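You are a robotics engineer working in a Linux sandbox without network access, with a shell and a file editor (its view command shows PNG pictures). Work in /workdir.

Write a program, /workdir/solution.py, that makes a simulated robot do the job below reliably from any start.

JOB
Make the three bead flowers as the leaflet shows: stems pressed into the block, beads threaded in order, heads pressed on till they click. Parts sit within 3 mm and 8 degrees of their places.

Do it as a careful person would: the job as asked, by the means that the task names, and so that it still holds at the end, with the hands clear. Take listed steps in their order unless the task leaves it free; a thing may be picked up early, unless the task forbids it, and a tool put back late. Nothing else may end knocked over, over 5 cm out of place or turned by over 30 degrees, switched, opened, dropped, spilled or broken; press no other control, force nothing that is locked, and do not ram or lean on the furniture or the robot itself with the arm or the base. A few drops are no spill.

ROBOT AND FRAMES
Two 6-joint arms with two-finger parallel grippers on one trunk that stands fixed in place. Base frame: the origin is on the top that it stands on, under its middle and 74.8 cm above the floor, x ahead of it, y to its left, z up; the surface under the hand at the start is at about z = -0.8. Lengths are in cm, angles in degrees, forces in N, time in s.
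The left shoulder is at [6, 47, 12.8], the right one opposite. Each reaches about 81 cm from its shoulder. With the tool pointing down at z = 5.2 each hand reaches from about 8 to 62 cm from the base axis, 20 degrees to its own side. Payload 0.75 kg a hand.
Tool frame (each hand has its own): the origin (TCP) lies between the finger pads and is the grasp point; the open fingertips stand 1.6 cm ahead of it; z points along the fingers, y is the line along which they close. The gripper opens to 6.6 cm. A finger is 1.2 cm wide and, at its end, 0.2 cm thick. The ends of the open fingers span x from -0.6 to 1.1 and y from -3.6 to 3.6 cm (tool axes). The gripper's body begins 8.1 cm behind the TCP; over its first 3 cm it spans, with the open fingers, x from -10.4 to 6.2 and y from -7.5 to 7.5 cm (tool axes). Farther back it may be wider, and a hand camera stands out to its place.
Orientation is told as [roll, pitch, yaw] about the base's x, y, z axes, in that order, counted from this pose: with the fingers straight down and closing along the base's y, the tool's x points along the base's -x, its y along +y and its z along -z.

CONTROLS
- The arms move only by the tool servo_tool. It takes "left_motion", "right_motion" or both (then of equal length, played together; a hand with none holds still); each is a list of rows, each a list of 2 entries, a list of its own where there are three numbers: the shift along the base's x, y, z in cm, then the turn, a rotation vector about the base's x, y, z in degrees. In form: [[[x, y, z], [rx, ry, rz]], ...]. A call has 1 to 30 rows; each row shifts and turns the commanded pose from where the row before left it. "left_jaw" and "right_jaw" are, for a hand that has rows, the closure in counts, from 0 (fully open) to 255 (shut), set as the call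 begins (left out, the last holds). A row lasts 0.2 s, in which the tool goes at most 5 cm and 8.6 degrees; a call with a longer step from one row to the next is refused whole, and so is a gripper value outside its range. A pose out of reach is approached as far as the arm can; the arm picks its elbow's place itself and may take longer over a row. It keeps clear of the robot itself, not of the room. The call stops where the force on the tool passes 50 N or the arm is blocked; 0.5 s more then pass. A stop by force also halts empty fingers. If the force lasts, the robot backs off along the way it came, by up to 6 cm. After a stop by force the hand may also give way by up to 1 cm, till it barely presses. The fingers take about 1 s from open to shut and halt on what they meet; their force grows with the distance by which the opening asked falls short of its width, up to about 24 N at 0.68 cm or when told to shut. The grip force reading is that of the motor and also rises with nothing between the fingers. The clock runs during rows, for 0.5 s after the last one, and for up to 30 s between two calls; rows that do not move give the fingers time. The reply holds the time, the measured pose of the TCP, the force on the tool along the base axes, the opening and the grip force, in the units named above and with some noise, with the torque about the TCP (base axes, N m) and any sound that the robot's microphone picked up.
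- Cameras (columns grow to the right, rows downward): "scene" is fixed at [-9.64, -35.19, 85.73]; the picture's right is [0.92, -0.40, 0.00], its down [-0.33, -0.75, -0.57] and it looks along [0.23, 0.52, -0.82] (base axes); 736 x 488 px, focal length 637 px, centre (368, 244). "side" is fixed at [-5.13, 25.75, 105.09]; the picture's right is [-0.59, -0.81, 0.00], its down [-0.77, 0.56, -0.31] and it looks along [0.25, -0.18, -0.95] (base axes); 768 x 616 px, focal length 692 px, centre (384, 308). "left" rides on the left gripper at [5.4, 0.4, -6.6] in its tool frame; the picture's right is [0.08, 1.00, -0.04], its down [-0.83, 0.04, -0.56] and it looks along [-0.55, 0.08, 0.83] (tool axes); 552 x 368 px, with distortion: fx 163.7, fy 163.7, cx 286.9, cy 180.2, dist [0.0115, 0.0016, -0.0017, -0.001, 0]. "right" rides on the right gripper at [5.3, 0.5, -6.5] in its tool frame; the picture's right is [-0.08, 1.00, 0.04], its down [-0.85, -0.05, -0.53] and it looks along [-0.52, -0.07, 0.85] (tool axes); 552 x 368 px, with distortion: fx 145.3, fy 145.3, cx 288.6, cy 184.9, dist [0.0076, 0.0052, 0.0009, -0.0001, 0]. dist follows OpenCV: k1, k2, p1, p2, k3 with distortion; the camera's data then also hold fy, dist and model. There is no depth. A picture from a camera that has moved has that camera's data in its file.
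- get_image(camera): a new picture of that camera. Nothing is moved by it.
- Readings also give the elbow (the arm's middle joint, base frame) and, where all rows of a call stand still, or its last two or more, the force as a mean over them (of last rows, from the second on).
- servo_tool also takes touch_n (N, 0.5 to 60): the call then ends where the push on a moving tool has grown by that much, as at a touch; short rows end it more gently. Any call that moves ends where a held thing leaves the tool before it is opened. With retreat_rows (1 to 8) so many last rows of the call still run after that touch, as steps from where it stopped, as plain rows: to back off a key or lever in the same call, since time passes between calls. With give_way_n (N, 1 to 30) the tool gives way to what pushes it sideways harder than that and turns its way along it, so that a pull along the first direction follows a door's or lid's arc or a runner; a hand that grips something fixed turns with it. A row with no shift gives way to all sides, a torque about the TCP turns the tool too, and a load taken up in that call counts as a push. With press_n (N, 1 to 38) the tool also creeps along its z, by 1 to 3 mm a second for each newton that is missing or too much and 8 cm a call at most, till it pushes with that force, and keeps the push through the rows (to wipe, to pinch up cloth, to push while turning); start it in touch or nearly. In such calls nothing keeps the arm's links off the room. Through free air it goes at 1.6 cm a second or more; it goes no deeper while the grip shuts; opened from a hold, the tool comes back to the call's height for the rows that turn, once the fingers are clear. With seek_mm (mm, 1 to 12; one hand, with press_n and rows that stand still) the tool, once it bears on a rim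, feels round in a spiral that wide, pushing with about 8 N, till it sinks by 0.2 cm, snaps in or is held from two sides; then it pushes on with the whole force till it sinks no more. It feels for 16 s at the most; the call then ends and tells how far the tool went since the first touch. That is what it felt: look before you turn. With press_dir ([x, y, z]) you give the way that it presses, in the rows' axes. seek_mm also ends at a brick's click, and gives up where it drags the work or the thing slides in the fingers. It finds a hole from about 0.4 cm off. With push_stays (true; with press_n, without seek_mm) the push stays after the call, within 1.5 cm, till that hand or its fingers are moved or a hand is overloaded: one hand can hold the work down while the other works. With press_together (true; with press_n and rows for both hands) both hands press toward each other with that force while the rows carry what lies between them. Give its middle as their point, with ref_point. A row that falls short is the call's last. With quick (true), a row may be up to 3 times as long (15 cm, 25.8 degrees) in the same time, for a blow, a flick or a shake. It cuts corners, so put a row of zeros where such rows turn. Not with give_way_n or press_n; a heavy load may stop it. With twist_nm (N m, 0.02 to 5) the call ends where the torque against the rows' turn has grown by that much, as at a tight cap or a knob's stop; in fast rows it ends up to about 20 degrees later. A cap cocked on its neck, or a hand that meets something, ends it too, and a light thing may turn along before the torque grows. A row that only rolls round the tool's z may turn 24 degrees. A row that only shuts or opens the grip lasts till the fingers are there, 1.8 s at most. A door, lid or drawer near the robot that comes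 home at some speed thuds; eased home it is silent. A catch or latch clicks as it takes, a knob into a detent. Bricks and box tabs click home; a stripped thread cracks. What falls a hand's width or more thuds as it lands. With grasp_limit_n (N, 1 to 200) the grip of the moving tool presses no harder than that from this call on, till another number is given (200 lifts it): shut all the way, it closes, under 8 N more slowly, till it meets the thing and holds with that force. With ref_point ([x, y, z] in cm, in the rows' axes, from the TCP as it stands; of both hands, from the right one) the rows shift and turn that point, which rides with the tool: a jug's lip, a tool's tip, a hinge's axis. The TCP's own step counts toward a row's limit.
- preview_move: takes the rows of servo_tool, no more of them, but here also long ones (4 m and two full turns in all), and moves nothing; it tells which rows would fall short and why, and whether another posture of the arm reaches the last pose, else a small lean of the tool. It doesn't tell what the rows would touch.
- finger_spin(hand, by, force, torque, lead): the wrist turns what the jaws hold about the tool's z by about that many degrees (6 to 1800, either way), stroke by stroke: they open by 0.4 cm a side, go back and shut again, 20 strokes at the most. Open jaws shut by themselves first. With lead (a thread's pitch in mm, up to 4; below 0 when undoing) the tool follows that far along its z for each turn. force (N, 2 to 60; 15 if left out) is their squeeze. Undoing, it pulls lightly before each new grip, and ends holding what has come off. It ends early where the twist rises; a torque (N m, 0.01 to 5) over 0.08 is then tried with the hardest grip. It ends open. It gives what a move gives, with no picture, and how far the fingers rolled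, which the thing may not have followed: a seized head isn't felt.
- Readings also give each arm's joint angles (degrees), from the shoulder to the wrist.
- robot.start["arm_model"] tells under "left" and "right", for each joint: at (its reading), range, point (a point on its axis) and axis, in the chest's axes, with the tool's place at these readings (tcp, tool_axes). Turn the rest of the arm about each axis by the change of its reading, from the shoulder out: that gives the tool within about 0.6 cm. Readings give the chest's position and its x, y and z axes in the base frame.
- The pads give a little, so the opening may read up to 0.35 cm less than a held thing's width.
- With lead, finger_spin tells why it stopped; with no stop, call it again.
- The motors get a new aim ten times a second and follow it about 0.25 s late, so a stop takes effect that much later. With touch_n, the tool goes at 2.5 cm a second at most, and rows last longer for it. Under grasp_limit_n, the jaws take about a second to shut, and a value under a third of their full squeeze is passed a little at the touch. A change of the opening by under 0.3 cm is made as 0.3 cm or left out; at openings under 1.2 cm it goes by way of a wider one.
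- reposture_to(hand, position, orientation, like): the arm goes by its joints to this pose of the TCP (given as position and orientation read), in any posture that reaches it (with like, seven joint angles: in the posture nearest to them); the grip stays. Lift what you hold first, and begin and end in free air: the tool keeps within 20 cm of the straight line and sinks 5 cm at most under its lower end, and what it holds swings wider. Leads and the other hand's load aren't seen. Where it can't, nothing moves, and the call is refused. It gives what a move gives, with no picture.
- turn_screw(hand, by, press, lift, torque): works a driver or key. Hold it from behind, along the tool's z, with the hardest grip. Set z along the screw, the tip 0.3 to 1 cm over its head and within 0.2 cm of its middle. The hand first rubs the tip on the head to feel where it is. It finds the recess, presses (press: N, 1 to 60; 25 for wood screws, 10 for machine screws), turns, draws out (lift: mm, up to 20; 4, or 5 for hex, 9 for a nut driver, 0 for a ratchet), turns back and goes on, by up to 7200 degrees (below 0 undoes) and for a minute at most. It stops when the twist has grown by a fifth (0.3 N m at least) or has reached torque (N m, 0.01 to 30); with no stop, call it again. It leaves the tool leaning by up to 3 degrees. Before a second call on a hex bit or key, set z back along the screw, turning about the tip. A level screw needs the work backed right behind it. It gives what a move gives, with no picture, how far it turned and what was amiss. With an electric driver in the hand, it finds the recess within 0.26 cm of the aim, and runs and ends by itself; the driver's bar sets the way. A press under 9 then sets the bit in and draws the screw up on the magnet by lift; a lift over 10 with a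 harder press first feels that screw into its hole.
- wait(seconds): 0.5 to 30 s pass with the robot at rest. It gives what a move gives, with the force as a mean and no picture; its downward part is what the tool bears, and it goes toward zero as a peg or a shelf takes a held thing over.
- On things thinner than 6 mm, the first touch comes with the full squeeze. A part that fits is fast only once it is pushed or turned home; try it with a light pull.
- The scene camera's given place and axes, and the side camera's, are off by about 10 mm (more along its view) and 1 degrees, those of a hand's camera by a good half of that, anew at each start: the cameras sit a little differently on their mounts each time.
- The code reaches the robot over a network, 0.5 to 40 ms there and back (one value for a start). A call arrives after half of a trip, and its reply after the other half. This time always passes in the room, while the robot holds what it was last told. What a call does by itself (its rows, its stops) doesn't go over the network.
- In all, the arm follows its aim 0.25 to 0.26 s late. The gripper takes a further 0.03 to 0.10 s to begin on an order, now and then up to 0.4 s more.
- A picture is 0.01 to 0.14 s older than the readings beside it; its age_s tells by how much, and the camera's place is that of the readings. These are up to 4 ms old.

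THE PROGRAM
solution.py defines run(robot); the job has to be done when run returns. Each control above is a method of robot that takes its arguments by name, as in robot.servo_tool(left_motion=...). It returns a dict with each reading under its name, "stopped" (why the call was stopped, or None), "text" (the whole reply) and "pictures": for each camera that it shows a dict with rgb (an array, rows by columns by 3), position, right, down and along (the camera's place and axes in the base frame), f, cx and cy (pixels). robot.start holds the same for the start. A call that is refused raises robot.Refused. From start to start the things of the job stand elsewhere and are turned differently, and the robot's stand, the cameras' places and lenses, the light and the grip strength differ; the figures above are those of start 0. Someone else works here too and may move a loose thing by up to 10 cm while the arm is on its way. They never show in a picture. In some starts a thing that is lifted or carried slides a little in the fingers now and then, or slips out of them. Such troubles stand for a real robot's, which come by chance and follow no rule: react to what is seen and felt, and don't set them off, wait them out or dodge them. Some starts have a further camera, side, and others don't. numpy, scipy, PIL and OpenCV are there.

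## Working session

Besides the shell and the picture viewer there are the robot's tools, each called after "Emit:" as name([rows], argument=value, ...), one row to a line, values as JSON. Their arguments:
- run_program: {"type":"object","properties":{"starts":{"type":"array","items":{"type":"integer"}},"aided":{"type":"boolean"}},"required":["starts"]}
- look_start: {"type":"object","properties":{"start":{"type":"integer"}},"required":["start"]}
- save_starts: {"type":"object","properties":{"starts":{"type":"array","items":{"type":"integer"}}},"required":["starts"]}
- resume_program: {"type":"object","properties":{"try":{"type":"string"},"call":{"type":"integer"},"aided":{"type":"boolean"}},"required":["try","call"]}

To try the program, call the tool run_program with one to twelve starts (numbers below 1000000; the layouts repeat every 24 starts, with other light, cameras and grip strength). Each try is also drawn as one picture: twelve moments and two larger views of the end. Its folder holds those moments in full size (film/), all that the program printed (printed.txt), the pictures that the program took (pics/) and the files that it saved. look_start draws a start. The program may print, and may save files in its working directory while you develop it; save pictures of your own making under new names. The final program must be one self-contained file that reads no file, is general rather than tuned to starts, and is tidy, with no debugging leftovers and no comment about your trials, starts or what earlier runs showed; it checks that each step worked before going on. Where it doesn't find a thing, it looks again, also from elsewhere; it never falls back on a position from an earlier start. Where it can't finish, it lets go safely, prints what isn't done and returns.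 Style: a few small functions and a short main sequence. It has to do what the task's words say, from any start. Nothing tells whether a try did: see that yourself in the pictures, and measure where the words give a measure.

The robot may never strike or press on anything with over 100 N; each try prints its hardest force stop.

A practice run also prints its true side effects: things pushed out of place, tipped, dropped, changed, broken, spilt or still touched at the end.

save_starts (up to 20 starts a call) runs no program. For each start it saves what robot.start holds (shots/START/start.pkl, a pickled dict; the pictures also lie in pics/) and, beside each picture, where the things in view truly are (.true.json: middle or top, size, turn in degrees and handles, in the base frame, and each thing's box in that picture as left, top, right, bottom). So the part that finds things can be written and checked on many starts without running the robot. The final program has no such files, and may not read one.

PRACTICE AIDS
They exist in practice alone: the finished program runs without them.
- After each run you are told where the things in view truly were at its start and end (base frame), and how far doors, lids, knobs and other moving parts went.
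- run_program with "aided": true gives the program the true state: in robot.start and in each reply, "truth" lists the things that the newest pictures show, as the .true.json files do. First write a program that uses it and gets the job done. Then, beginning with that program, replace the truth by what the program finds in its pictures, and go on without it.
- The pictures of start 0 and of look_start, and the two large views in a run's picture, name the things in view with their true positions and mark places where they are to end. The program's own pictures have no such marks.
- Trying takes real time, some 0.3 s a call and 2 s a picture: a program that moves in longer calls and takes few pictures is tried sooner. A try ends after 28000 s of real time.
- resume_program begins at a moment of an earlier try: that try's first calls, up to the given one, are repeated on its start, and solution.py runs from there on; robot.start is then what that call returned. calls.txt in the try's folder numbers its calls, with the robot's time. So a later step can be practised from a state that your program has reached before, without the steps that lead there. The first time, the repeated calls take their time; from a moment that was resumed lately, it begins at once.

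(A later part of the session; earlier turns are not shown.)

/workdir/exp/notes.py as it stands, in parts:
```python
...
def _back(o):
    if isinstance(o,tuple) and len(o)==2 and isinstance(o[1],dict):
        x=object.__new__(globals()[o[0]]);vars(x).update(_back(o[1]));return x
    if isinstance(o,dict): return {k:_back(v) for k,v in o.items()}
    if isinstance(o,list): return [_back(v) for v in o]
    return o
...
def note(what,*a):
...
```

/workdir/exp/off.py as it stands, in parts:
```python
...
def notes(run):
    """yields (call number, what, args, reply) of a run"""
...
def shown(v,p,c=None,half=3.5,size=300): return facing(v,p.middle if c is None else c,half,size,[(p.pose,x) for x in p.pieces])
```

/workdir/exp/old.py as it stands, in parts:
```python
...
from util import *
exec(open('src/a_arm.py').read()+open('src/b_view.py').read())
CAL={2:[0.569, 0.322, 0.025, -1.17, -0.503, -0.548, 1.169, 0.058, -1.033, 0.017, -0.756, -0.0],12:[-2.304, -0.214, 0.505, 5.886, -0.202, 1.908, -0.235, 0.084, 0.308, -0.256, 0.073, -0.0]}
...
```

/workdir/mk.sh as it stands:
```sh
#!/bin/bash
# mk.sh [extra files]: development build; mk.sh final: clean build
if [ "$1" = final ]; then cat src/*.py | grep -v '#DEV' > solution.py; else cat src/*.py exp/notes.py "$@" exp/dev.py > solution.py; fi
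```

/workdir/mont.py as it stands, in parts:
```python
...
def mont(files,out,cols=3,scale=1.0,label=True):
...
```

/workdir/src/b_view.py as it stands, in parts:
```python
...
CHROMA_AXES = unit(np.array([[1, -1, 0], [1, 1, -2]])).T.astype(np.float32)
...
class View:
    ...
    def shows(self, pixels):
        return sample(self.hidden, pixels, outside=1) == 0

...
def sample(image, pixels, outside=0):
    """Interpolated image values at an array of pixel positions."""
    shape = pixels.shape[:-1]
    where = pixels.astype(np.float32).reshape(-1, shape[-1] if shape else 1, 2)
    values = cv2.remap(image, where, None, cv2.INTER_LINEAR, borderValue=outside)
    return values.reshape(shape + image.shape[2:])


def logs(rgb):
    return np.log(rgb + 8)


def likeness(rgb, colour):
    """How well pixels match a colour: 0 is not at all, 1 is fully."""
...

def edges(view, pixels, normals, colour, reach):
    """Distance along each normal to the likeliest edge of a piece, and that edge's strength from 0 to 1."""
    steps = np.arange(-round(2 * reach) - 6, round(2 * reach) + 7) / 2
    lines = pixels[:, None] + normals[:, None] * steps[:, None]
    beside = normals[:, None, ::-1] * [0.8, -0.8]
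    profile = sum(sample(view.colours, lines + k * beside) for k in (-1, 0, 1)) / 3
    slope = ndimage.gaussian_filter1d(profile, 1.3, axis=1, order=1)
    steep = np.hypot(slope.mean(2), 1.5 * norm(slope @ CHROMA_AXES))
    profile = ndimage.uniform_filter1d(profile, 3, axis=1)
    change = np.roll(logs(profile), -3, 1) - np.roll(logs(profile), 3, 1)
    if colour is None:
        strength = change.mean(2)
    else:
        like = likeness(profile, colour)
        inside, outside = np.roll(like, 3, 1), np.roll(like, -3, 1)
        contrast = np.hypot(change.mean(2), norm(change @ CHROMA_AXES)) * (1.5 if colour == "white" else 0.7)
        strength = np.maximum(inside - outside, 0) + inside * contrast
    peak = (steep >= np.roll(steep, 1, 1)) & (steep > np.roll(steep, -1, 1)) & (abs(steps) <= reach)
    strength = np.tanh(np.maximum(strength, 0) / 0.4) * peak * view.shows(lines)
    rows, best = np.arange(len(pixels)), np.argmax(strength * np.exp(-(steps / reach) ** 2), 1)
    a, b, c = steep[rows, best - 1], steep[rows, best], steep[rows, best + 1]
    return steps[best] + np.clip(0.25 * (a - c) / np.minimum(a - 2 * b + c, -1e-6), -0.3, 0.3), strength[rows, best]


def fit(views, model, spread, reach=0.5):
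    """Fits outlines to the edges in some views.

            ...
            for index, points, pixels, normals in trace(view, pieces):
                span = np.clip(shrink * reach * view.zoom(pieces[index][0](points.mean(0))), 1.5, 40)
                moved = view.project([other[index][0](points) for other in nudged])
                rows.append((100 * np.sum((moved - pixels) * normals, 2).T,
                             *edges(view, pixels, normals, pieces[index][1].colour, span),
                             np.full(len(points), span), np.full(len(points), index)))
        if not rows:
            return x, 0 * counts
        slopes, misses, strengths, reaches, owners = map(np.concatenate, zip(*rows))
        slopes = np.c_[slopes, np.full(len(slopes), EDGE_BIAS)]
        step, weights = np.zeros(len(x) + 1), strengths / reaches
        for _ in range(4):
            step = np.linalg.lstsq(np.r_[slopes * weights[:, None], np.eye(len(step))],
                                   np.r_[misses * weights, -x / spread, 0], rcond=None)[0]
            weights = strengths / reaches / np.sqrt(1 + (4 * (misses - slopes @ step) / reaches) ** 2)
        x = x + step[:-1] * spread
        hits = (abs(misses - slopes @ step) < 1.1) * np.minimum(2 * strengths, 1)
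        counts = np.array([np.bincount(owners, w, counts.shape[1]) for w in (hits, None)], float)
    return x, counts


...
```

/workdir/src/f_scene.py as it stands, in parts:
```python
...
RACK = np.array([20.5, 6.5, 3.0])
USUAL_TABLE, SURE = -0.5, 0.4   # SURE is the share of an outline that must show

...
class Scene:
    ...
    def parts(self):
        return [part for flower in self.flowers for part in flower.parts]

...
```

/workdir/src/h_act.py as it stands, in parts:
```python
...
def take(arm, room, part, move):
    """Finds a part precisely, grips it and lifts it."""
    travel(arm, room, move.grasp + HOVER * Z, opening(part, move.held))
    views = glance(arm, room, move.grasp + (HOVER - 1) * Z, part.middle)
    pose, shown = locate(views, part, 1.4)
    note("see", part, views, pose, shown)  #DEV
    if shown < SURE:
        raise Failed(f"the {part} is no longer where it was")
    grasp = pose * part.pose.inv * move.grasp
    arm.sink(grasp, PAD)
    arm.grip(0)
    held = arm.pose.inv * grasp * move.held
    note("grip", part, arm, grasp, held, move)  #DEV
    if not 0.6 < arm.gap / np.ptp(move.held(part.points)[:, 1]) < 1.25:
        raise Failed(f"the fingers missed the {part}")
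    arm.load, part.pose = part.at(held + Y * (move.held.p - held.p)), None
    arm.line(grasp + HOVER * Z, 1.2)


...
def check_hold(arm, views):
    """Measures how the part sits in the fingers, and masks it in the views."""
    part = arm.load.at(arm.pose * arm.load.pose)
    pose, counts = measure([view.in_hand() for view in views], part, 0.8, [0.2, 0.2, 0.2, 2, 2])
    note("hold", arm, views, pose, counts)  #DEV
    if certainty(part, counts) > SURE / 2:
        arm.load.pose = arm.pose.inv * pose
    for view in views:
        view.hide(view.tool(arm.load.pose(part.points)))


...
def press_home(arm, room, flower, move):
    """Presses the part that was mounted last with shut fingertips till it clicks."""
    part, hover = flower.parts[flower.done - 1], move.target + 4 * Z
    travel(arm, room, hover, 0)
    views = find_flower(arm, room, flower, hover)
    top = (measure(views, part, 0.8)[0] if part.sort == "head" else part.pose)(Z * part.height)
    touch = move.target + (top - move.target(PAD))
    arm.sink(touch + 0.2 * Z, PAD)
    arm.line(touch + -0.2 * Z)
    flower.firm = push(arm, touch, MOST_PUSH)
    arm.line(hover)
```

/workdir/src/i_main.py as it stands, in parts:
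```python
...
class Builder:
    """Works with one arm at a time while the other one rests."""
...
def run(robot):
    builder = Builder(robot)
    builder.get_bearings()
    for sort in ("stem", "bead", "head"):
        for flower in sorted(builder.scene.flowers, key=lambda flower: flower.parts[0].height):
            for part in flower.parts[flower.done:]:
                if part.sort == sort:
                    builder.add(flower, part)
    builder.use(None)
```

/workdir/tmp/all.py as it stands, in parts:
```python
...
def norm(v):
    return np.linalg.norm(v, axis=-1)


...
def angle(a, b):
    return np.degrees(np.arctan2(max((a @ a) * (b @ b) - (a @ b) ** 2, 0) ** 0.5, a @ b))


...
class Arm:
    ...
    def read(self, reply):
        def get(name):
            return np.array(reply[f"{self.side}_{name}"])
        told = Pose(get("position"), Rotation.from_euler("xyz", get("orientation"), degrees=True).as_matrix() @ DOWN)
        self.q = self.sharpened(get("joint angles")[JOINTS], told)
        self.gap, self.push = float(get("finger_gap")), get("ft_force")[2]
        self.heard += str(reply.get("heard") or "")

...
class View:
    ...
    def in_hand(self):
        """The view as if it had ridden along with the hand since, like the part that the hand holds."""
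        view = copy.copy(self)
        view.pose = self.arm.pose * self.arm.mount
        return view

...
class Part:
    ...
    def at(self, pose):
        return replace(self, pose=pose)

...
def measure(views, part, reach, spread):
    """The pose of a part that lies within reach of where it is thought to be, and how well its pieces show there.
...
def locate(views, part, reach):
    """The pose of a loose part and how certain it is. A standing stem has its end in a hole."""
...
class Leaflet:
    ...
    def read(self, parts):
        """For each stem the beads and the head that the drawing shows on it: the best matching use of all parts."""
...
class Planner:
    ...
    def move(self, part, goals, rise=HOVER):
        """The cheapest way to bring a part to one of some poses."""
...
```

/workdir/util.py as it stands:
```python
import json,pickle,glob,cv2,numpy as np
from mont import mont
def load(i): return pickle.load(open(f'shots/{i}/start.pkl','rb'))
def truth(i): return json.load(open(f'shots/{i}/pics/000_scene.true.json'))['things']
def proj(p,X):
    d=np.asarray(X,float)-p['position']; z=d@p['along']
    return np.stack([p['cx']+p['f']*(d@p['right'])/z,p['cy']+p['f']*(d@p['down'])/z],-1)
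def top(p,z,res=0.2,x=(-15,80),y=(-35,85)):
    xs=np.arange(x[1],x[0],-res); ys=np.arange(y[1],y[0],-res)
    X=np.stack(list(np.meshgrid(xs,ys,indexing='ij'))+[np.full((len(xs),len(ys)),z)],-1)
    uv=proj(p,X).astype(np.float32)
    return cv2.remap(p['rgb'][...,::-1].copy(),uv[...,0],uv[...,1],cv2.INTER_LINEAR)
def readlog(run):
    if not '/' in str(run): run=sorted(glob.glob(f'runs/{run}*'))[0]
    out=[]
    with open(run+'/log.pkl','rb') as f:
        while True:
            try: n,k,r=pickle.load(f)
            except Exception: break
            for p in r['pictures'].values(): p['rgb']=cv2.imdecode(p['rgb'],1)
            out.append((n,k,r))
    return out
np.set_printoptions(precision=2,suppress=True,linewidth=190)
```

View /workdir/tmp/a.png

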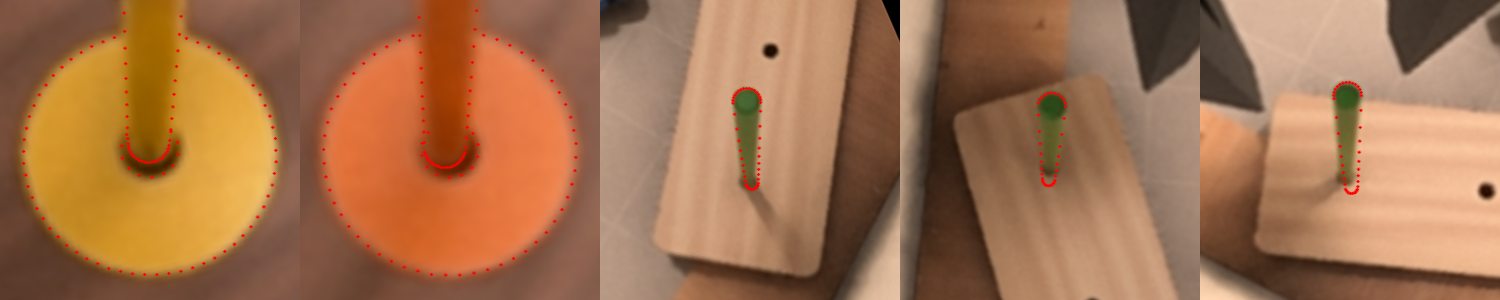

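```bash
cd /workdir && export OMP_NUM_THREADS=1 OPENBLAS_NUM_THREADS=1 && python - <<'E'
p='src/b_view.py';s=open(p).read()
old=s[s.index('def edges'):s.index('def fit')]
s=s.replace(old,'''def edges(view, pixels, normals, colour, reach):
    """For each normal the way to the likeliest edge of a piece, its strength and how well its colour fits (0 to 1)."""
    steps = np.arange(-round(2 * reach) - 6, round(2 * reach) + 7) / 2
    lines = pixels[:, None] + normals[:, None] * steps[:, None]
    beside = normals[:, None, ::-1] * [0.8, -0.8]
    profile = sum(sample(view.colours, lines + k * beside) for k in (-1, 0, 1)) / 3
    slope = ndimage.gaussian_filter1d(profile, 1.3, axis=1, order=1)
    steep = np.hypot(slope.mean(2), 1.5 * norm(slope @ CHROMA_AXES))
    profile = ndimage.uniform_filter1d(profile, 3, axis=1)
    change = np.roll(logs(profile), -3, 1) - np.roll(logs(profile), 3, 1)
    fits, contrast = np.maximum(change.mean(2), 0), 0
    if colour:
        like = likeness(profile, colour)
        inside, outside = np.roll(like, 3, 1), np.roll(like, -3, 1)
        contrast = np.hypot(change.mean(2), norm(change @ CHROMA_AXES))
        fits = np.maximum(inside - outside, 0) + inside * contrast * (1.5 if colour == "white" else 0.7)
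        contrast = contrast * (outside < inside + 0.1)
    peak = (steep >= np.roll(steep, 1, 1)) & (steep > np.roll(steep, -1, 1)) & (abs(steps) <= reach) & view.shows(lines)
    strength, fits = np.tanh(2.5 * fits + 0.6 * contrast) * peak, np.minimum(5 * fits, 1) * peak
    rows, best = np.arange(len(pixels)), np.argmax(strength * np.exp(-(steps / reach) ** 2), 1)
    a, b, c = steep[rows, best - 1], steep[rows, best], steep[rows, best + 1]
    ways = steps[best] + np.clip(0.25 * (a - c) / np.minimum(a - 2 * b + c, -1e-6), -0.3, 0.3)
    return ways, strength[rows, best], fits[rows, best]


''')
s=s.replace("slopes, misses, strengths, reaches, owners =","slopes, misses, strengths, fits, reaches, owners =").replace("* np.minimum(2 * strengths, 1)","* fits")
open(p,'w').write(s)
p='src/h_act.py';s=open(p).read()
s=s.replace("arm.gap / np.ptp(move.held(part.points)[:, 1]) < 1.25","arm.gap / min(np.ptp(move.held(part.points)[:, 1]), 2 * part.radius) < 1.25").replace("    if shown < SURE:","    if shown < FAINT:").replace("> SURE / 2:","> FAINT:")
s=s.replace("top = (measure(views, part, 0.8)[0]","top = (locate(views, part, 0.8)[0]")
open(p,'w').write(s)
p='src/f_scene.py';s=open(p).read()
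s=s.replace("USUAL_TABLE, SURE = -0.5, 0.4   # SURE is the share of an outline that must show","USUAL_TABLE = -0.5\nSURE, FAINT = 0.4, 0.25   # the share of an outline that must show to find a part, and to know it again")
open(p,'w').write(s)
p='src/i_main.py';s=open(p).read()
s=s.replace('''            for part in flower.parts[flower.done:]:
                if part.sort == sort:''','''            for part in flower.parts[flower.done - (not flower.firm):]:
                if part.sort == sort:''')
open(p,'w').write(s)
E
cat > rs.sh <<'E'
#!/bin/bash
# rs.sh RUN CALL [extra]: dev build that goes on from the 'move' note at that call
cat > tmp/resume.py <<EOF


def _resume(self):
    import zlib
    with open('/workdir/runs/$1/notes.pkl','rb') as f:
        while True:
            n,w,z=_pk.load(f)
            if w=='move' and n==$2: break
    b=_back(_pk.loads(zlib.decompress(z)))[0];self.arms,self.scene=b.arms,b.scene
    self.busy=next((a for a in self.arms if a.side==b.busy),None)
    for a in self.arms: a.robot=self.robot
    note('scene',self)
Builder.get_bearings=_resume
Builder.__init__=lambda s,robot:setattr(s,'robot',robot)
EOF
./mk.sh tmp/resume.py "${@:3}"
E
chmod +x rs.sh; cat > tmp/t.py <<'E'
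exec(open('exp/off.py').read())
for run in '024_start81','025_start81','025_start75':
  for n,w,get,L in notes(run):
    if w=='see':
        p,V,pose,c=get();p2,c2=locate(V,p,1.4);print(n,p,round(c2,2),angle(p2.axis,Z).round(1))
E
python tmp/t.py; python tmp/s.py 'runs/022*' | cut -c1-150; ./mk.sh
```

```text
52 yellow stem 0.79 0.5
103 orange stem 0.88 0.6
171 green stem 0.47 2.0
54 yellow stem 0.91 1.0
110 orange stem 0.86 0.2
166 green stem 0.37 1.0
54 yellow stem 0.86 1.4
022_start72 9s shift [0.48 0.05 0.09] table 0.15 scale 1.000 [] missing []
022_start73 10s shift [0.52 0.04 0.16] table 0.11 scale 1.003 [] missing []
022_start74 9s shift [-0.1  -0.19 -0.27] table -0.22 scale 1.004 [] missing []
022_start75 10s shift [-0.52  0.18 -0.07] table -0.06 scale 1.003 [] missing []
022_start76 10s shift [-0.3  -0.41 -0.07] table -0.14 scale 1.001 [('yellow bead', array([-0.44,  0.34,  0.04]))] missing []
022_start77 10s shift [-0.56  0.01 -0.02] table 0.02 scale 0.998 [] missing []
022_start78 10s shift [-0.11  0.18 -0.17] table -0.14 scale 1.001 [] missing []
022_start79 10s shift [-0.19 -0.16 -0.15] table -0.06 scale 0.999 [] missing []
022_start80 10s shift [-0.69  0.36 -0.18] table -0.21 scale 1.003 [('pink bead', array([-0.54,  0.3 , -0.17])), ('yellow stem', array([-0.55,  0.31, -
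022_start81 10s shift [-0.04 -0.07  0.06] table 0.11 scale 1.001 [] missing []
022_start82 10s shift [-0.54 -0.25 -0.18] table -0.10 scale 1.002 [] missing []
022_start83 9s shift [ 0.14 -0.22 -0.34] table -0.21 scale 0.999 [] missing []
```

Emit:
run_program(starts=[81,75], aided=true)

```text
start 81: the program ran to its end; ended at 536 s after 593 calls; force stops 0; side effects: none; picture: runs/026_start81/film.png
truly, at the start (base frame, cm): flower block middle [18.7, 21.6, 1.0], turned -106.0 degrees; round bead middle [34.7, 20.9, 0.4], turned 147.0 degrees; disc bead middle [31.1, 11.9, -0.1], turned 31.0 degrees; round bead middle [48.4, 53.9, 0.4], turned -104.0 degrees; cube bead middle [8.2, 10.7, 0.3], turned -99.0 degrees; round bead middle [31.3, 6.3, 0.4], turned 1.0 degrees; barrel bead middle [43.9, 37.5, 0.6], turned 174.0 degrees; disc bead middle [25.9, 40.5, -0.1], turned -17.0 degrees; round bead middle [42.6, 17.2, 0.4], turned -24.0 degrees; barrel bead middle [49.6, 12.5, 0.6], turned -150.0 degrees; round bead middle [54.3, 52.0, 0.4], turned -59.0 degrees; cube bead middle [36.5, 1.2, 0.3], turned 167.0 degrees; round bead middle [29.7, -5.7, 0.4], turned 85.0 degrees; short stem middle [21.7, 55.5, 4.8], turned 94.0 degrees; forget-me-not head middle [28.3, 47.6, 0.8], turned -152.0 degrees; long stem middle [33.8, 60.7, 7.3], turned -66.0 degrees
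truly, at the end (base frame, cm): flower block middle [18.6, 21.6, 1.0], turned -106.0 degrees; round bead middle [34.7, 20.9, 0.4], turned 147.0 degrees; disc bead middle [31.1, 11.9, -0.1], turned 31.0 degrees; round bead middle [20.8, 28.8, 7.4], turned -137.0 degrees; cube bead middle [16.5, 14.4, 8.8], turned -168.0 degrees; round bead middle [20.7, 28.9, 3.8], turned -7.0 degrees; barrel bead middle [43.9, 37.5, 0.6], turned 174.0 degrees; disc bead middle [20.7, 28.9, 5.6], turned -125.0 degrees; round bead middle [42.6, 17.2, 0.4], turned -24.0 degrees; barrel bead middle [16.4, 14.3, 4.1], turned -151.0 degrees; round bead middle [16.4, 14.3, 6.6], turned 155.0 degrees; cube bead middle [30.5, -6.2, 0.3], turned 169.0 degrees; round bead middle [16.5, 14.3, 11.0], turned 77.0 degrees; short stem middle [20.7, 28.9, 5.2], turned 17.0 degrees; forget-me-not head middle [28.3, 47.6, 0.8], turned -152.0 degrees; long stem middle [18.6, 21.6, 7.7], turned -82.0 degrees

start 75: the program ran to its end; ended at 333 s after 350 calls; force stops 0; side effects: fl long bead3 is still touched; picture: runs/026_start75/film.png
truly, at the start (base frame, cm): flower block middle [36.2, 21.4, 0.9], turned 168.0 degrees; round bead middle [40.3, 40.3, 0.3], turned 8.0 degrees; disc bead middle [18.4, 3.7, -0.2], turned -74.0 degrees; round bead middle [46.2, -1.4, 0.3], turned 96.0 degrees; cube bead middle [37.3, -7.8, 0.2], turned 119.0 degrees; round bead middle [26.2, 11.4, 0.3], turned 149.0 degrees; barrel bead middle [10.8, -5.4, 0.5], turned 93.0 degrees; disc bead middle [18.2, 60.7, -0.2], turned -39.0 degrees; round bead middle [23.9, 40.8, 0.3], turned 11.0 degrees; barrel bead middle [7.5, 29.3, 0.5], turned 154.0 degrees; round bead middle [17.2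, 13.1, 0.3], turned 142.0 degrees; cube bead middle [38.7, 12.4, 0.2], turned 10.0 degrees; round bead middle [30.9, 33.0, 0.3], turned -64.0 degrees; short stem middle [29.8, 55.5, 4.6], turned -80.0 degrees; forget-me-not head middle [36.4, 47.1, 0.7], turned -136.0 degrees; long stem middle [41.2, 61.9, 7.1], turned -60.0 degrees
truly, at the end (base frame, cm): flower block middle [36.2, 21.4, 0.9], turned 168.0 degrees; round bead middle [40.3, 40.3, 0.3], turned 8.0 degrees; disc bead middle [18.4, 3.7, -0.2], turned -74.0 degrees; round bead middle [46.2, -1.4, 0.3], turned 96.0 degrees; cube bead middle [37.3, -7.8, 0.2], turned 119.0 degrees; round bead middle [43.5, 19.8, 3.7], turned 178.0 degrees; barrel bead middle [10.8, -5.4, 0.5], turned 93.0 degrees; disc bead middle [19.2, 61.1, -0.2], turned -39.0 degrees; round bead middle [23.9, 40.8, 0.3], turned 11.0 degrees; barrel bead middle [7.5, 29.3, 0.5], turned 154.0 degrees; round bead middle [17.2, 13.1, 0.3], turned 142.0 degrees; cube bead middle [38.7, 12.4, 0.2], turned 10.0 degrees; round bead middle [30.9, 33.0, 0.3], turned -64.0 degrees; short stem middle [43.5, 19.8, 5.1], turned -144.0 degrees; forget-me-not head middle [36.4, 47.1, 0.7], turned -136.0 degrees; long stem middle [36.2, 21.4, 7.5], turned -60.0 degrees
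```

```bash
cd /workdir && cat > tmp/sum.py <<'E'
"""sum.py RUNGLOB [v]: one line per move"""
import sys,glob,re
for run in sorted(glob.glob('runs/'+sys.argv[1]+'*')):
    print('==',run);o=''
    for l in open(run+'/out.txt'):
        w=l.split();
        if len(w)<3: continue
        n=w[0][1:];k=w[2];g=lambda p:re.search(p,l).group(1);sq=lambda t:re.sub(r'\s+',' ',t).replace('[ ','[').replace('0.','.')
        if k=='MOVE': o+=f"\n{n} {w[3][:3]}{w[4][0]} {w[5][0]} "+('P' if 'PRESS' in l else w[6][0]+g(r'\] (-?\d+) ->'))
        elif k=='see': o+=' see'+w[3]+g(r'cert 0?(\S+)')
        elif k=='grip' and len(sys.argv)>2: o+=' g'+sq(g(r'miss (\[.*?\])'))
        elif k=='hold': o+=' h'+g(r'cert 0?(\S+)')+(sq(g(r'mid (\[.*?\])')) if len(sys.argv)>2 else '')
        elif k=='column': o+=' c'+g(r'share 0?(\S+)')
        elif k=='OVER' and len(sys.argv)>2: o+=' m'+sq(g(r'miss (\[.*?\])'))+' t'+sq(g(r'true (.*)'))
        elif k=='probe': o+=' >'+w[-1]
        elif k=='press': last=w[4]
        elif 'snap' in l: o+=' SNAP'
        elif k=='sits': o+=' sits'+sq(g(r'share \S+ (\[.*?\])'))
        elif k in('TROUBLE','CRASH','!!','SCENE','real'): o+='\n   '+l.strip()[:200]
    print(o)
E
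python tmp/sum.py 026 v; tail -n 5 runs/026_start75/out.txt;  tail -n 12 runs/026_start81/out.txt
```

```text
== runs/026_start75

   [46 54s] SCENE scale 1.07 table -0.90 missing [] lying ['red head'] [0, 0, 0]
46 yels l m0 see3.89 g[.01 .04 -.14] h.95[-.12 -.01 -.05] c.74 m[-.03 .04 .32] tNone >-0.28/8 h.95[.02 -. . ] c.81 m[-.04 .06 .38] tNone >-1.27/-0 sits[1. .9 .7]
100 yels l P c.77 SNAP
121 oras l m0 see3.93 g[.02 .03 -.01] h.95[-.08 .09 .01] c.66 m[-.05 .05 .46] tNone >-0.28/10 h.93[-. -.01 -.02] c.67 m[-.12 -.08 .28] tNone >-1.27/0 sits[1. .9 .7]
175 oras l P c.77 SNAP
195 gres l m0 see3.43 g[-.1 .07 .01] h.95[-.06 -.06 .01] c.96 m[-.01 -.02 .27] tNone >-0.16/7 h.95[-.01 -.01 -.01] c.96 m[-.06 .28 .23] tNone >-0.19/9 h.95[.05 . .02] c.96 m[-.03 .05 .27] tNone >-0.28/8 h.95[-.03 -. -.05] c.96 m[-. -.02 .25] tNone >-1.37/1 sits[1. .9 .8]
280 gres l P c.82 SNAP
300 greb l m0 see3.77 g[.04 -.05 -.02] h.86[-.1 .01 .02] c.79 m[-.06 -.06 .28] t[-.08 -.07 .23] >-1.23/1 sits[1. . .9 .7]
337 orab l m-10 see3.88
   [348 330s]    !! ["left hand out of reach, approached as far as the arm can: row 1 (row 1: the arm would meet the robot's body; short by 0.4 cm and 0.0 degrees)"]
   [349 331s]    !! ["left hand out of reach, approached as far as the arm can: row 1 (row 1: the arm would meet the robot's body; short by 0.6 cm and 0.0 degrees)"] g[-.19 .07 .79]
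   [350 333s] TROUBLE with the orange bead: the fingers missed the orange bead
   [350 333s] CRASH the fingers missed the orange bead
   [350 333s] real time 407.25 cpu 20.26
== runs/026_start81

   [46 52s] SCENE scale 1.08 table -0.79 missing [] lying ['red head'] [0, 0, 0]
46 yels l m0 see3.91 g[.02 -.06 .03] h.92[-.07 -.01 .02] c.80 m[.01 .05 .36] tNone >-1.29/1 sits[1. .9 .7]
83 yels l P c.83 SNAP
103 oras l m0 see3.85 g[-.03 -.01 -.08] h.95[-.03 -.01 . ] c.79 m[. .07 .25] tNone >-1.34/-0 sits[1. .9 .7]
139 oras l P c.86 SNAP
158 gres l m-10 see3.36 g[-.01 .09 -.19] h.35[.01 .1 .01] c.96 m[-.01 .02 .32] tNone >-0.29/11 h.44[-.05 -.04 -.03] c.95 m[. -.09 .25] tNone >-0.28/7 h.44[. -.01 .02] c.96 m[-.01 .02 .34] tNone >-0.27/12 h.45[-.05 -.04 -.03] c.95 m[.02 -.02 .32] tNone >-0.28/11 h.74[-.05 .01 -.02] c.96 m[-.06 .01 .27] tNone >-1.34/-1 sits[1. .9 .7]
261 gres l P c.85 SNAP
281 greb l m0 see3.87 g[. -.06 -.13] h.90[-.03 -.01 -.31] c.90 m[.05 .07 .3 ] t[-.18 .12 .47] >-1.34/-1 sits[1. . .9 .9]
317 orab l m0 see3.83 g[.04 -.11 -.08] h.85[.04 .01 -.07] c.92 m[-.03 -.05 .3 ] t[.08 -.06 .07] >-0.00/13 h.85[.01 . -.02] c.91 m[.02 -.02 .33] t[.36 -.01 .17] >0.14/16 h.85[. . -.01] c.90 m[.04 .03 .26] t[.14 .02 .07] >-1.40/0 sits[.9 . . .9 .5]
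386 pinb l m0 see3.85 g[-.05 .14 -.22] h.86[-.24 -.01 -.07] c.83 m[.03 -.02 .26] t[.13 .06 .47] >-1.31/-1 sits[.9 . . .7 .8 .5]
422 teab l m10 see3.82 g[-.15 .01 -.16] h.58[-.13 -.01 .04] c.77 m[-.02 -.02 .37] tNone >-1.24/1 sits[1. . .6 .8]
458 pinb l m0 see3.89 g[.01 .09 .03] h.83[-.03 -.01 .07] c.83 m[.06 -.04 .37] tNone >-1.28/-0 sits[.8 . . .8 .8]
496 purb l m0 see3.59 g[.02 -.02 .06] h.59[-.12 .01 .1 ] c.73 m[-.09 .04 .24] tNone >-1.26/1 sits[.8 . . .7 .5 .6]
534 greb l m10 see3.85 g[. -.03 -.08] h.39[.1 -. -.13] c.66 m[-.04 .05 .31] tNone >-0.08/7 h.39[.04 -. -.06] c.65 m[-.09 -. .26] tNone >-1.34/0 sits[.9 . . .7 .2 .8 .4]
586 purb l m10 see3.01
   [593 535s] TROUBLE with the purple bead: the purple bead is no longer where it was
   [593 535s] CRASH the purple bead is no longer where it was
   [593 535s] real time 734.67 cpu 25.39
[349 331s]    !! ["left hand out of reach, approached as far as the arm can: row 1 (row 1: the arm would meet the robot's body; short by 0.6 cm and 0.0 degrees)"]
[350 333s]    grip miss [-0.19  0.07  0.79] gap 0.00 3.22 push 4.40 err [-1.84 -0.37  0.07] 0
[350 333s] TROUBLE with the orange bead: the fingers missed the orange bead
[350 333s] CRASH the fingers missed the orange bead
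[350 333s] real time 407.25 cpu 20.26
[563 511s]       probe -0.08/3 -0.08/7
[571 517s]    hold 3 mid [ 0.04 -0.   -0.06] turn [-0.7 -0.3  0.1] cert 0.39 err [-0.09 -0.28 -0.13] 8
[571 517s]    column [-0.08  0.    0.02] lean [-0.  -0.4] share 0.65 [0.9 0.  0.  0.8 0.6 0.7] err [nan nan nan] None
[577 521s]    OVER (0.13, 0) col [0.02 0.03] miss [-0.09 -0.    0.26] true None
[582 525s]       probe -0.06/0 -0.35/0 -0.70/0 -1.04/0 -1.34/0
[583 526s]    in [-0.07  0.01 -0.  ] push 2.40 gap 2.18 err [-0.04 -0.29 -0.28] 3 ([18.6, 21.6, 1.0], -106.0, 0)
[586 528s]    sits [-0.05 -0.1   0.01] lean [ 0.5 -0.2] share 0.58 [0.9 0.  0.  0.7 0.2 0.8 0.4] err [nan nan nan] None
[586 528s] MOVE purple bead left mount 4.33 [36.68  1.    1.22] 10 -> [18.65 21.37  9.18] 10
[593 535s]    see 3 moved [-0.   -0.05  0.  ] lean 0.03 cert 0.01 err [nan nan nan] None
[593 535s] TROUBLE with the purple bead: the purple bead is no longer where it was
[593 535s] CRASH the purple bead is no longer where it was
[593 535s] real time 734.67 cpu 25.39
```

```bash
cd /workdir && export OMP_NUM_THREADS=1 OPENBLAS_NUM_THREADS=1 && cat > tmp/t.py <<'E'
exec(open('exp/off.py').read())
ims=[];seen=set()
for run in '026_start81',:
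  for n,w,get,L in notes(run):
    if w=='move': new=True
    if w=='hold' and n>160 and new:
        arm,V,pose,c=get();p=arm.load.at(pose);ims+=[shown(V[2].in_hand(),p,pose.p if p.sort=='stem' else None,2.2)]
    if w=='column' and n>160 and new:
        f,p,V,pose,c=get();new=False
        if f.firm: ims+=[shown(V[k],p.at(pose),pose(Z*p.waist*.55),3.5) for k in(0,2)]
mont(ims,'tmp/a.png',6)
E
python tmp/t.py; grep -E 'see|grip|hold|column|OVER' runs/026_start81/out.txt | sed -n '32,52p' | cut -c1-150
```

```text
[294 270s]    grip miss [ 0.   -0.06 -0.13] gap 2.16 2.60 push 2.80 err [-0.05 -0.19 -0.32] 0
[302 277s]    hold 3 mid [-0.03 -0.01 -0.31] turn [-0.5 -1.9 -0. ] cert 0.90 err [-0.11 -0.34 -0.23] 2
[302 277s]    column [-0.04  0.   -0.04] lean [ 0.  -0.3] share 0.90 [1.  1.  0.8] err [-0.06 -0.06 -0.04] 0
[308 282s]    OVER (0, 0) col [0.03 0.03] miss [0.05 0.07 0.3 ] true [-0.18  0.12  0.47]
[325 298s]    see 3 moved [ 0.02 -0.03  0.15] lean 0.02 cert 0.83 err [ 0.   -0.15  0.13] 0
[331 304s]    grip miss [ 0.04 -0.11 -0.08] gap 2.93 3.25 push 0.50 err [ 0.   -0.25  0.13] 2
[339 313s]    hold 3 mid [ 0.04  0.01 -0.07] turn [-0.8 -1.2 -0. ] cert 0.85 err [-0.18 -0.06  0.14] 1
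[339 313s]    column [-0.04 -0.01 -0.01] lean [ 0.1 -0.4] share 0.92 [1.  0.  0.9 0.8] err [-0.05 -0.06 -0.05] 0
[345 317s]    OVER (0, 0) col [ 0.04 -0.02] miss [-0.03 -0.05  0.3 ] true [ 0.08 -0.06  0.07]
[355 324s]    hold 3 mid [ 0.01  0.   -0.02] turn [-0.5 -0.9 -0. ] cert 0.85 err [-0.12 -0.06  0.18] 1
[355 324s]    column [-0.12  0.03 -0.03] lean [ 0.  -0.4] share 0.91 [1.  0.  1.  0.8] err [-0.02 -0.13 -0.07] 0
[361 328s]    OVER (0.13, 0) col [ 0.01 -0.01] miss [ 0.02 -0.02  0.33] true [ 0.36 -0.01  0.17]
[371 336s]    hold 3 mid [ 0.    0.   -0.01] turn [-0.1 -0.5  0. ] cert 0.85 err [-0.1  -0.03  0.11] 0
[371 336s]    column [-0.06 -0.01  0.03] lean [ 0.1 -0.5] share 0.90 [1.  0.  0.9 0.8] err [-0.02 -0.13 -0.04] 0
[377 340s]    OVER (-0.13, 0) col [-0.01 -0.  ] miss [0.04 0.03 0.26] true [0.14 0.02 0.07]
[393 354s]    see 3 moved [-0.12 -0.06  0.15] lean 0.09 cert 0.85 err [-0.05 -0.05  0.13] 0
[399 360s]    grip miss [-0.05  0.14 -0.22] gap 2.21 2.60 push 1.10 err [-0.15  0.15  0.03] 1
[407 368s]    hold 3 mid [-0.24 -0.01 -0.07] turn [ 0.6 -2.7 -0. ] cert 0.86 err [-0.05 -0.14  0.03] 1
[407 368s]    column [ 0.02 -0.1   0.18] lean [0.7 0.2] share 0.83 [1.  0.  0.  1.  0.5] err [-0.01 -0.17  0.14] 0
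[413 373s]    OVER (0, 0) col [-0.01 -0.02] miss [ 0.03 -0.02  0.26] true [0.13 0.06 0.47]
[429 387s]    see 3 moved [-0.11  0.03  0.07] lean 0.21 cert 0.82 err [-0.07 -0.06  0.14] 0
```

View /workdir/tmp/a.png

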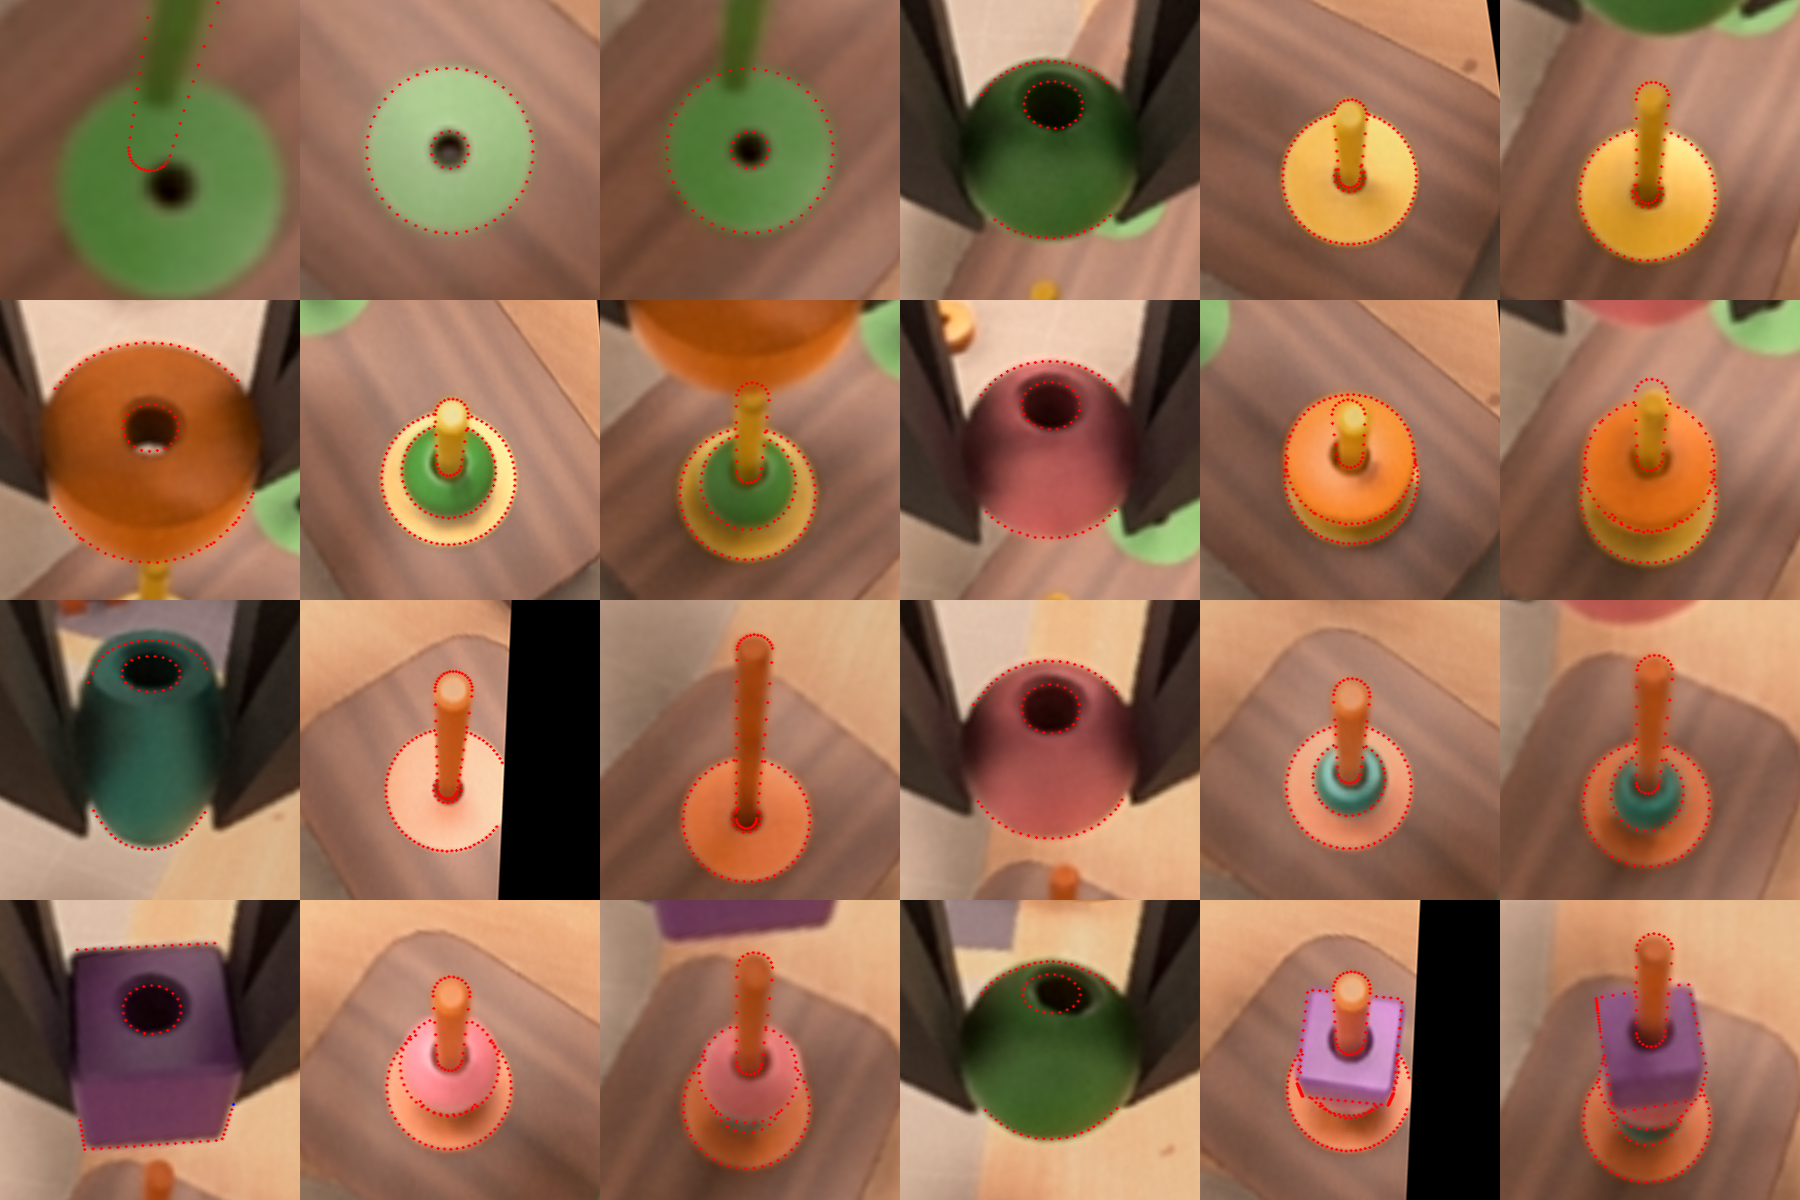

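```bash
cd /workdir && export OMP_NUM_THREADS=1 OPENBLAS_NUM_THREADS=1 && grep -E 'see|grip' runs/026_start81/out.txt | sed -n '7,8p;15,22p' | cut -c1-150; cat > tmp/t.py <<'E'
exec(open('exp/off.py').read())
ims=[];seen=set()
for run in '026_start81','026_start75':
  for n,w,get,L in notes(run):
    if w=='see' and n>280 and n<560:
        p,V,pose,c=get();p=p.at(pose);ims+=[shown(v,p,None,1.8) for v in V[::2]]
    if w=='grip' and 280<n<300:
        for k in range(n-8,n+3):
            t=[t for t in L[k][2]['truth'] if 'round' in t['name'] and abs(t['centre'][1]-6.3)<2];print(k,L[k][0],t and (t[0]['centre'],t[0]['tilt']),L[k][2].get('left_position'),L[k][2].get('left_ft_force'))
mont(ims,'tmp/a.png',6)
E
python tmp/t.py
```

```text
[288 264s]    see 3 moved [-0.03  0.03 -0.07] lean 0.05 cert 0.87 err [-0.05 -0.09 -0.12] 0
[294 270s]    grip miss [ 0.   -0.06 -0.13] gap 2.16 2.60 push 2.80 err [-0.05 -0.19 -0.32] 0
[466 424s]    see 3 moved [-0.22 -0.11  0.22] lean 0.09 cert 0.89 err [-0.02 -0.    0.13] 0
[472 430s]    grip miss [0.01 0.09 0.03] gap 2.42 2.60 push 1.40 err [-0.12 -0.    0.13] 0
[504 459s]    see 3 moved [0.03 0.04 0.09] lean 0.04 cert 0.59 err [-0.01 -0.1  -0.14] 0
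[510 465s]    grip miss [ 0.02 -0.02  0.06] gap 2.00 2.12 push 4.30 err [-0.11 -0.2  -0.14] 0
[541 492s]    see 3 moved [ 0.03 -0.12 -0.23] lean 0.08 cert 0.85 err [ 0.01 -0.15 -0.18] 0
[547 497s]    grip miss [ 0.   -0.03 -0.08] gap 2.27 2.60 push 3.50 err [ 0.11 -0.35 -0.28] 7
[593 535s]    see 3 moved [-0.   -0.05  0.  ] lean 0.03 cert 0.01 err [nan nan nan] None
286 get_image ([31.3, 6.3, 0.4], 0) None None
287 servo_tool ([31.3, 6.3, 0.4], 0) [31.76, 5.88, 5.56] [3.8, -7.0, -0.7]
288 get_image ([31.3, 6.3, 0.4], 0) None None
289 servo_tool ([31.3, 6.3, 0.4], 0) [31.74, 5.91, 2.64] [1.8, -1.1, 2.2]
290 servo_tool ([31.3, 6.3, 0.4], 0) [31.59, 5.96, 2.05] [0.3, -0.3, 1.4]
291 servo_tool ([31.3, 6.3, 0.4], 0) [31.44, 5.97, 1.63] [1.0, -0.5, 1.8]
292 servo_tool ([31.3, 6.3, 0.4], 0) [31.46, 5.97, 1.27] [0.2, -2.1, 1.9]
293 servo_tool ([31.3, 6.3, 0.4], 0) [31.47, 5.95, 0.88] [0.6, 0.3, 2.2]
294 servo_tool ([31.3, 6.4, 0.6], 0) [31.49, 5.98, 0.71] [-0.4, 1.7, 2.8]
295 servo_tool ([31.1, 6.6, 6.1], 1) [31.3, 6.11, 6.16] [-0.6, 0.0, -3.7]
296 servo_tool [] [21.36, 28.34, 15.79] [1.6, -3.4, 0.6]
```

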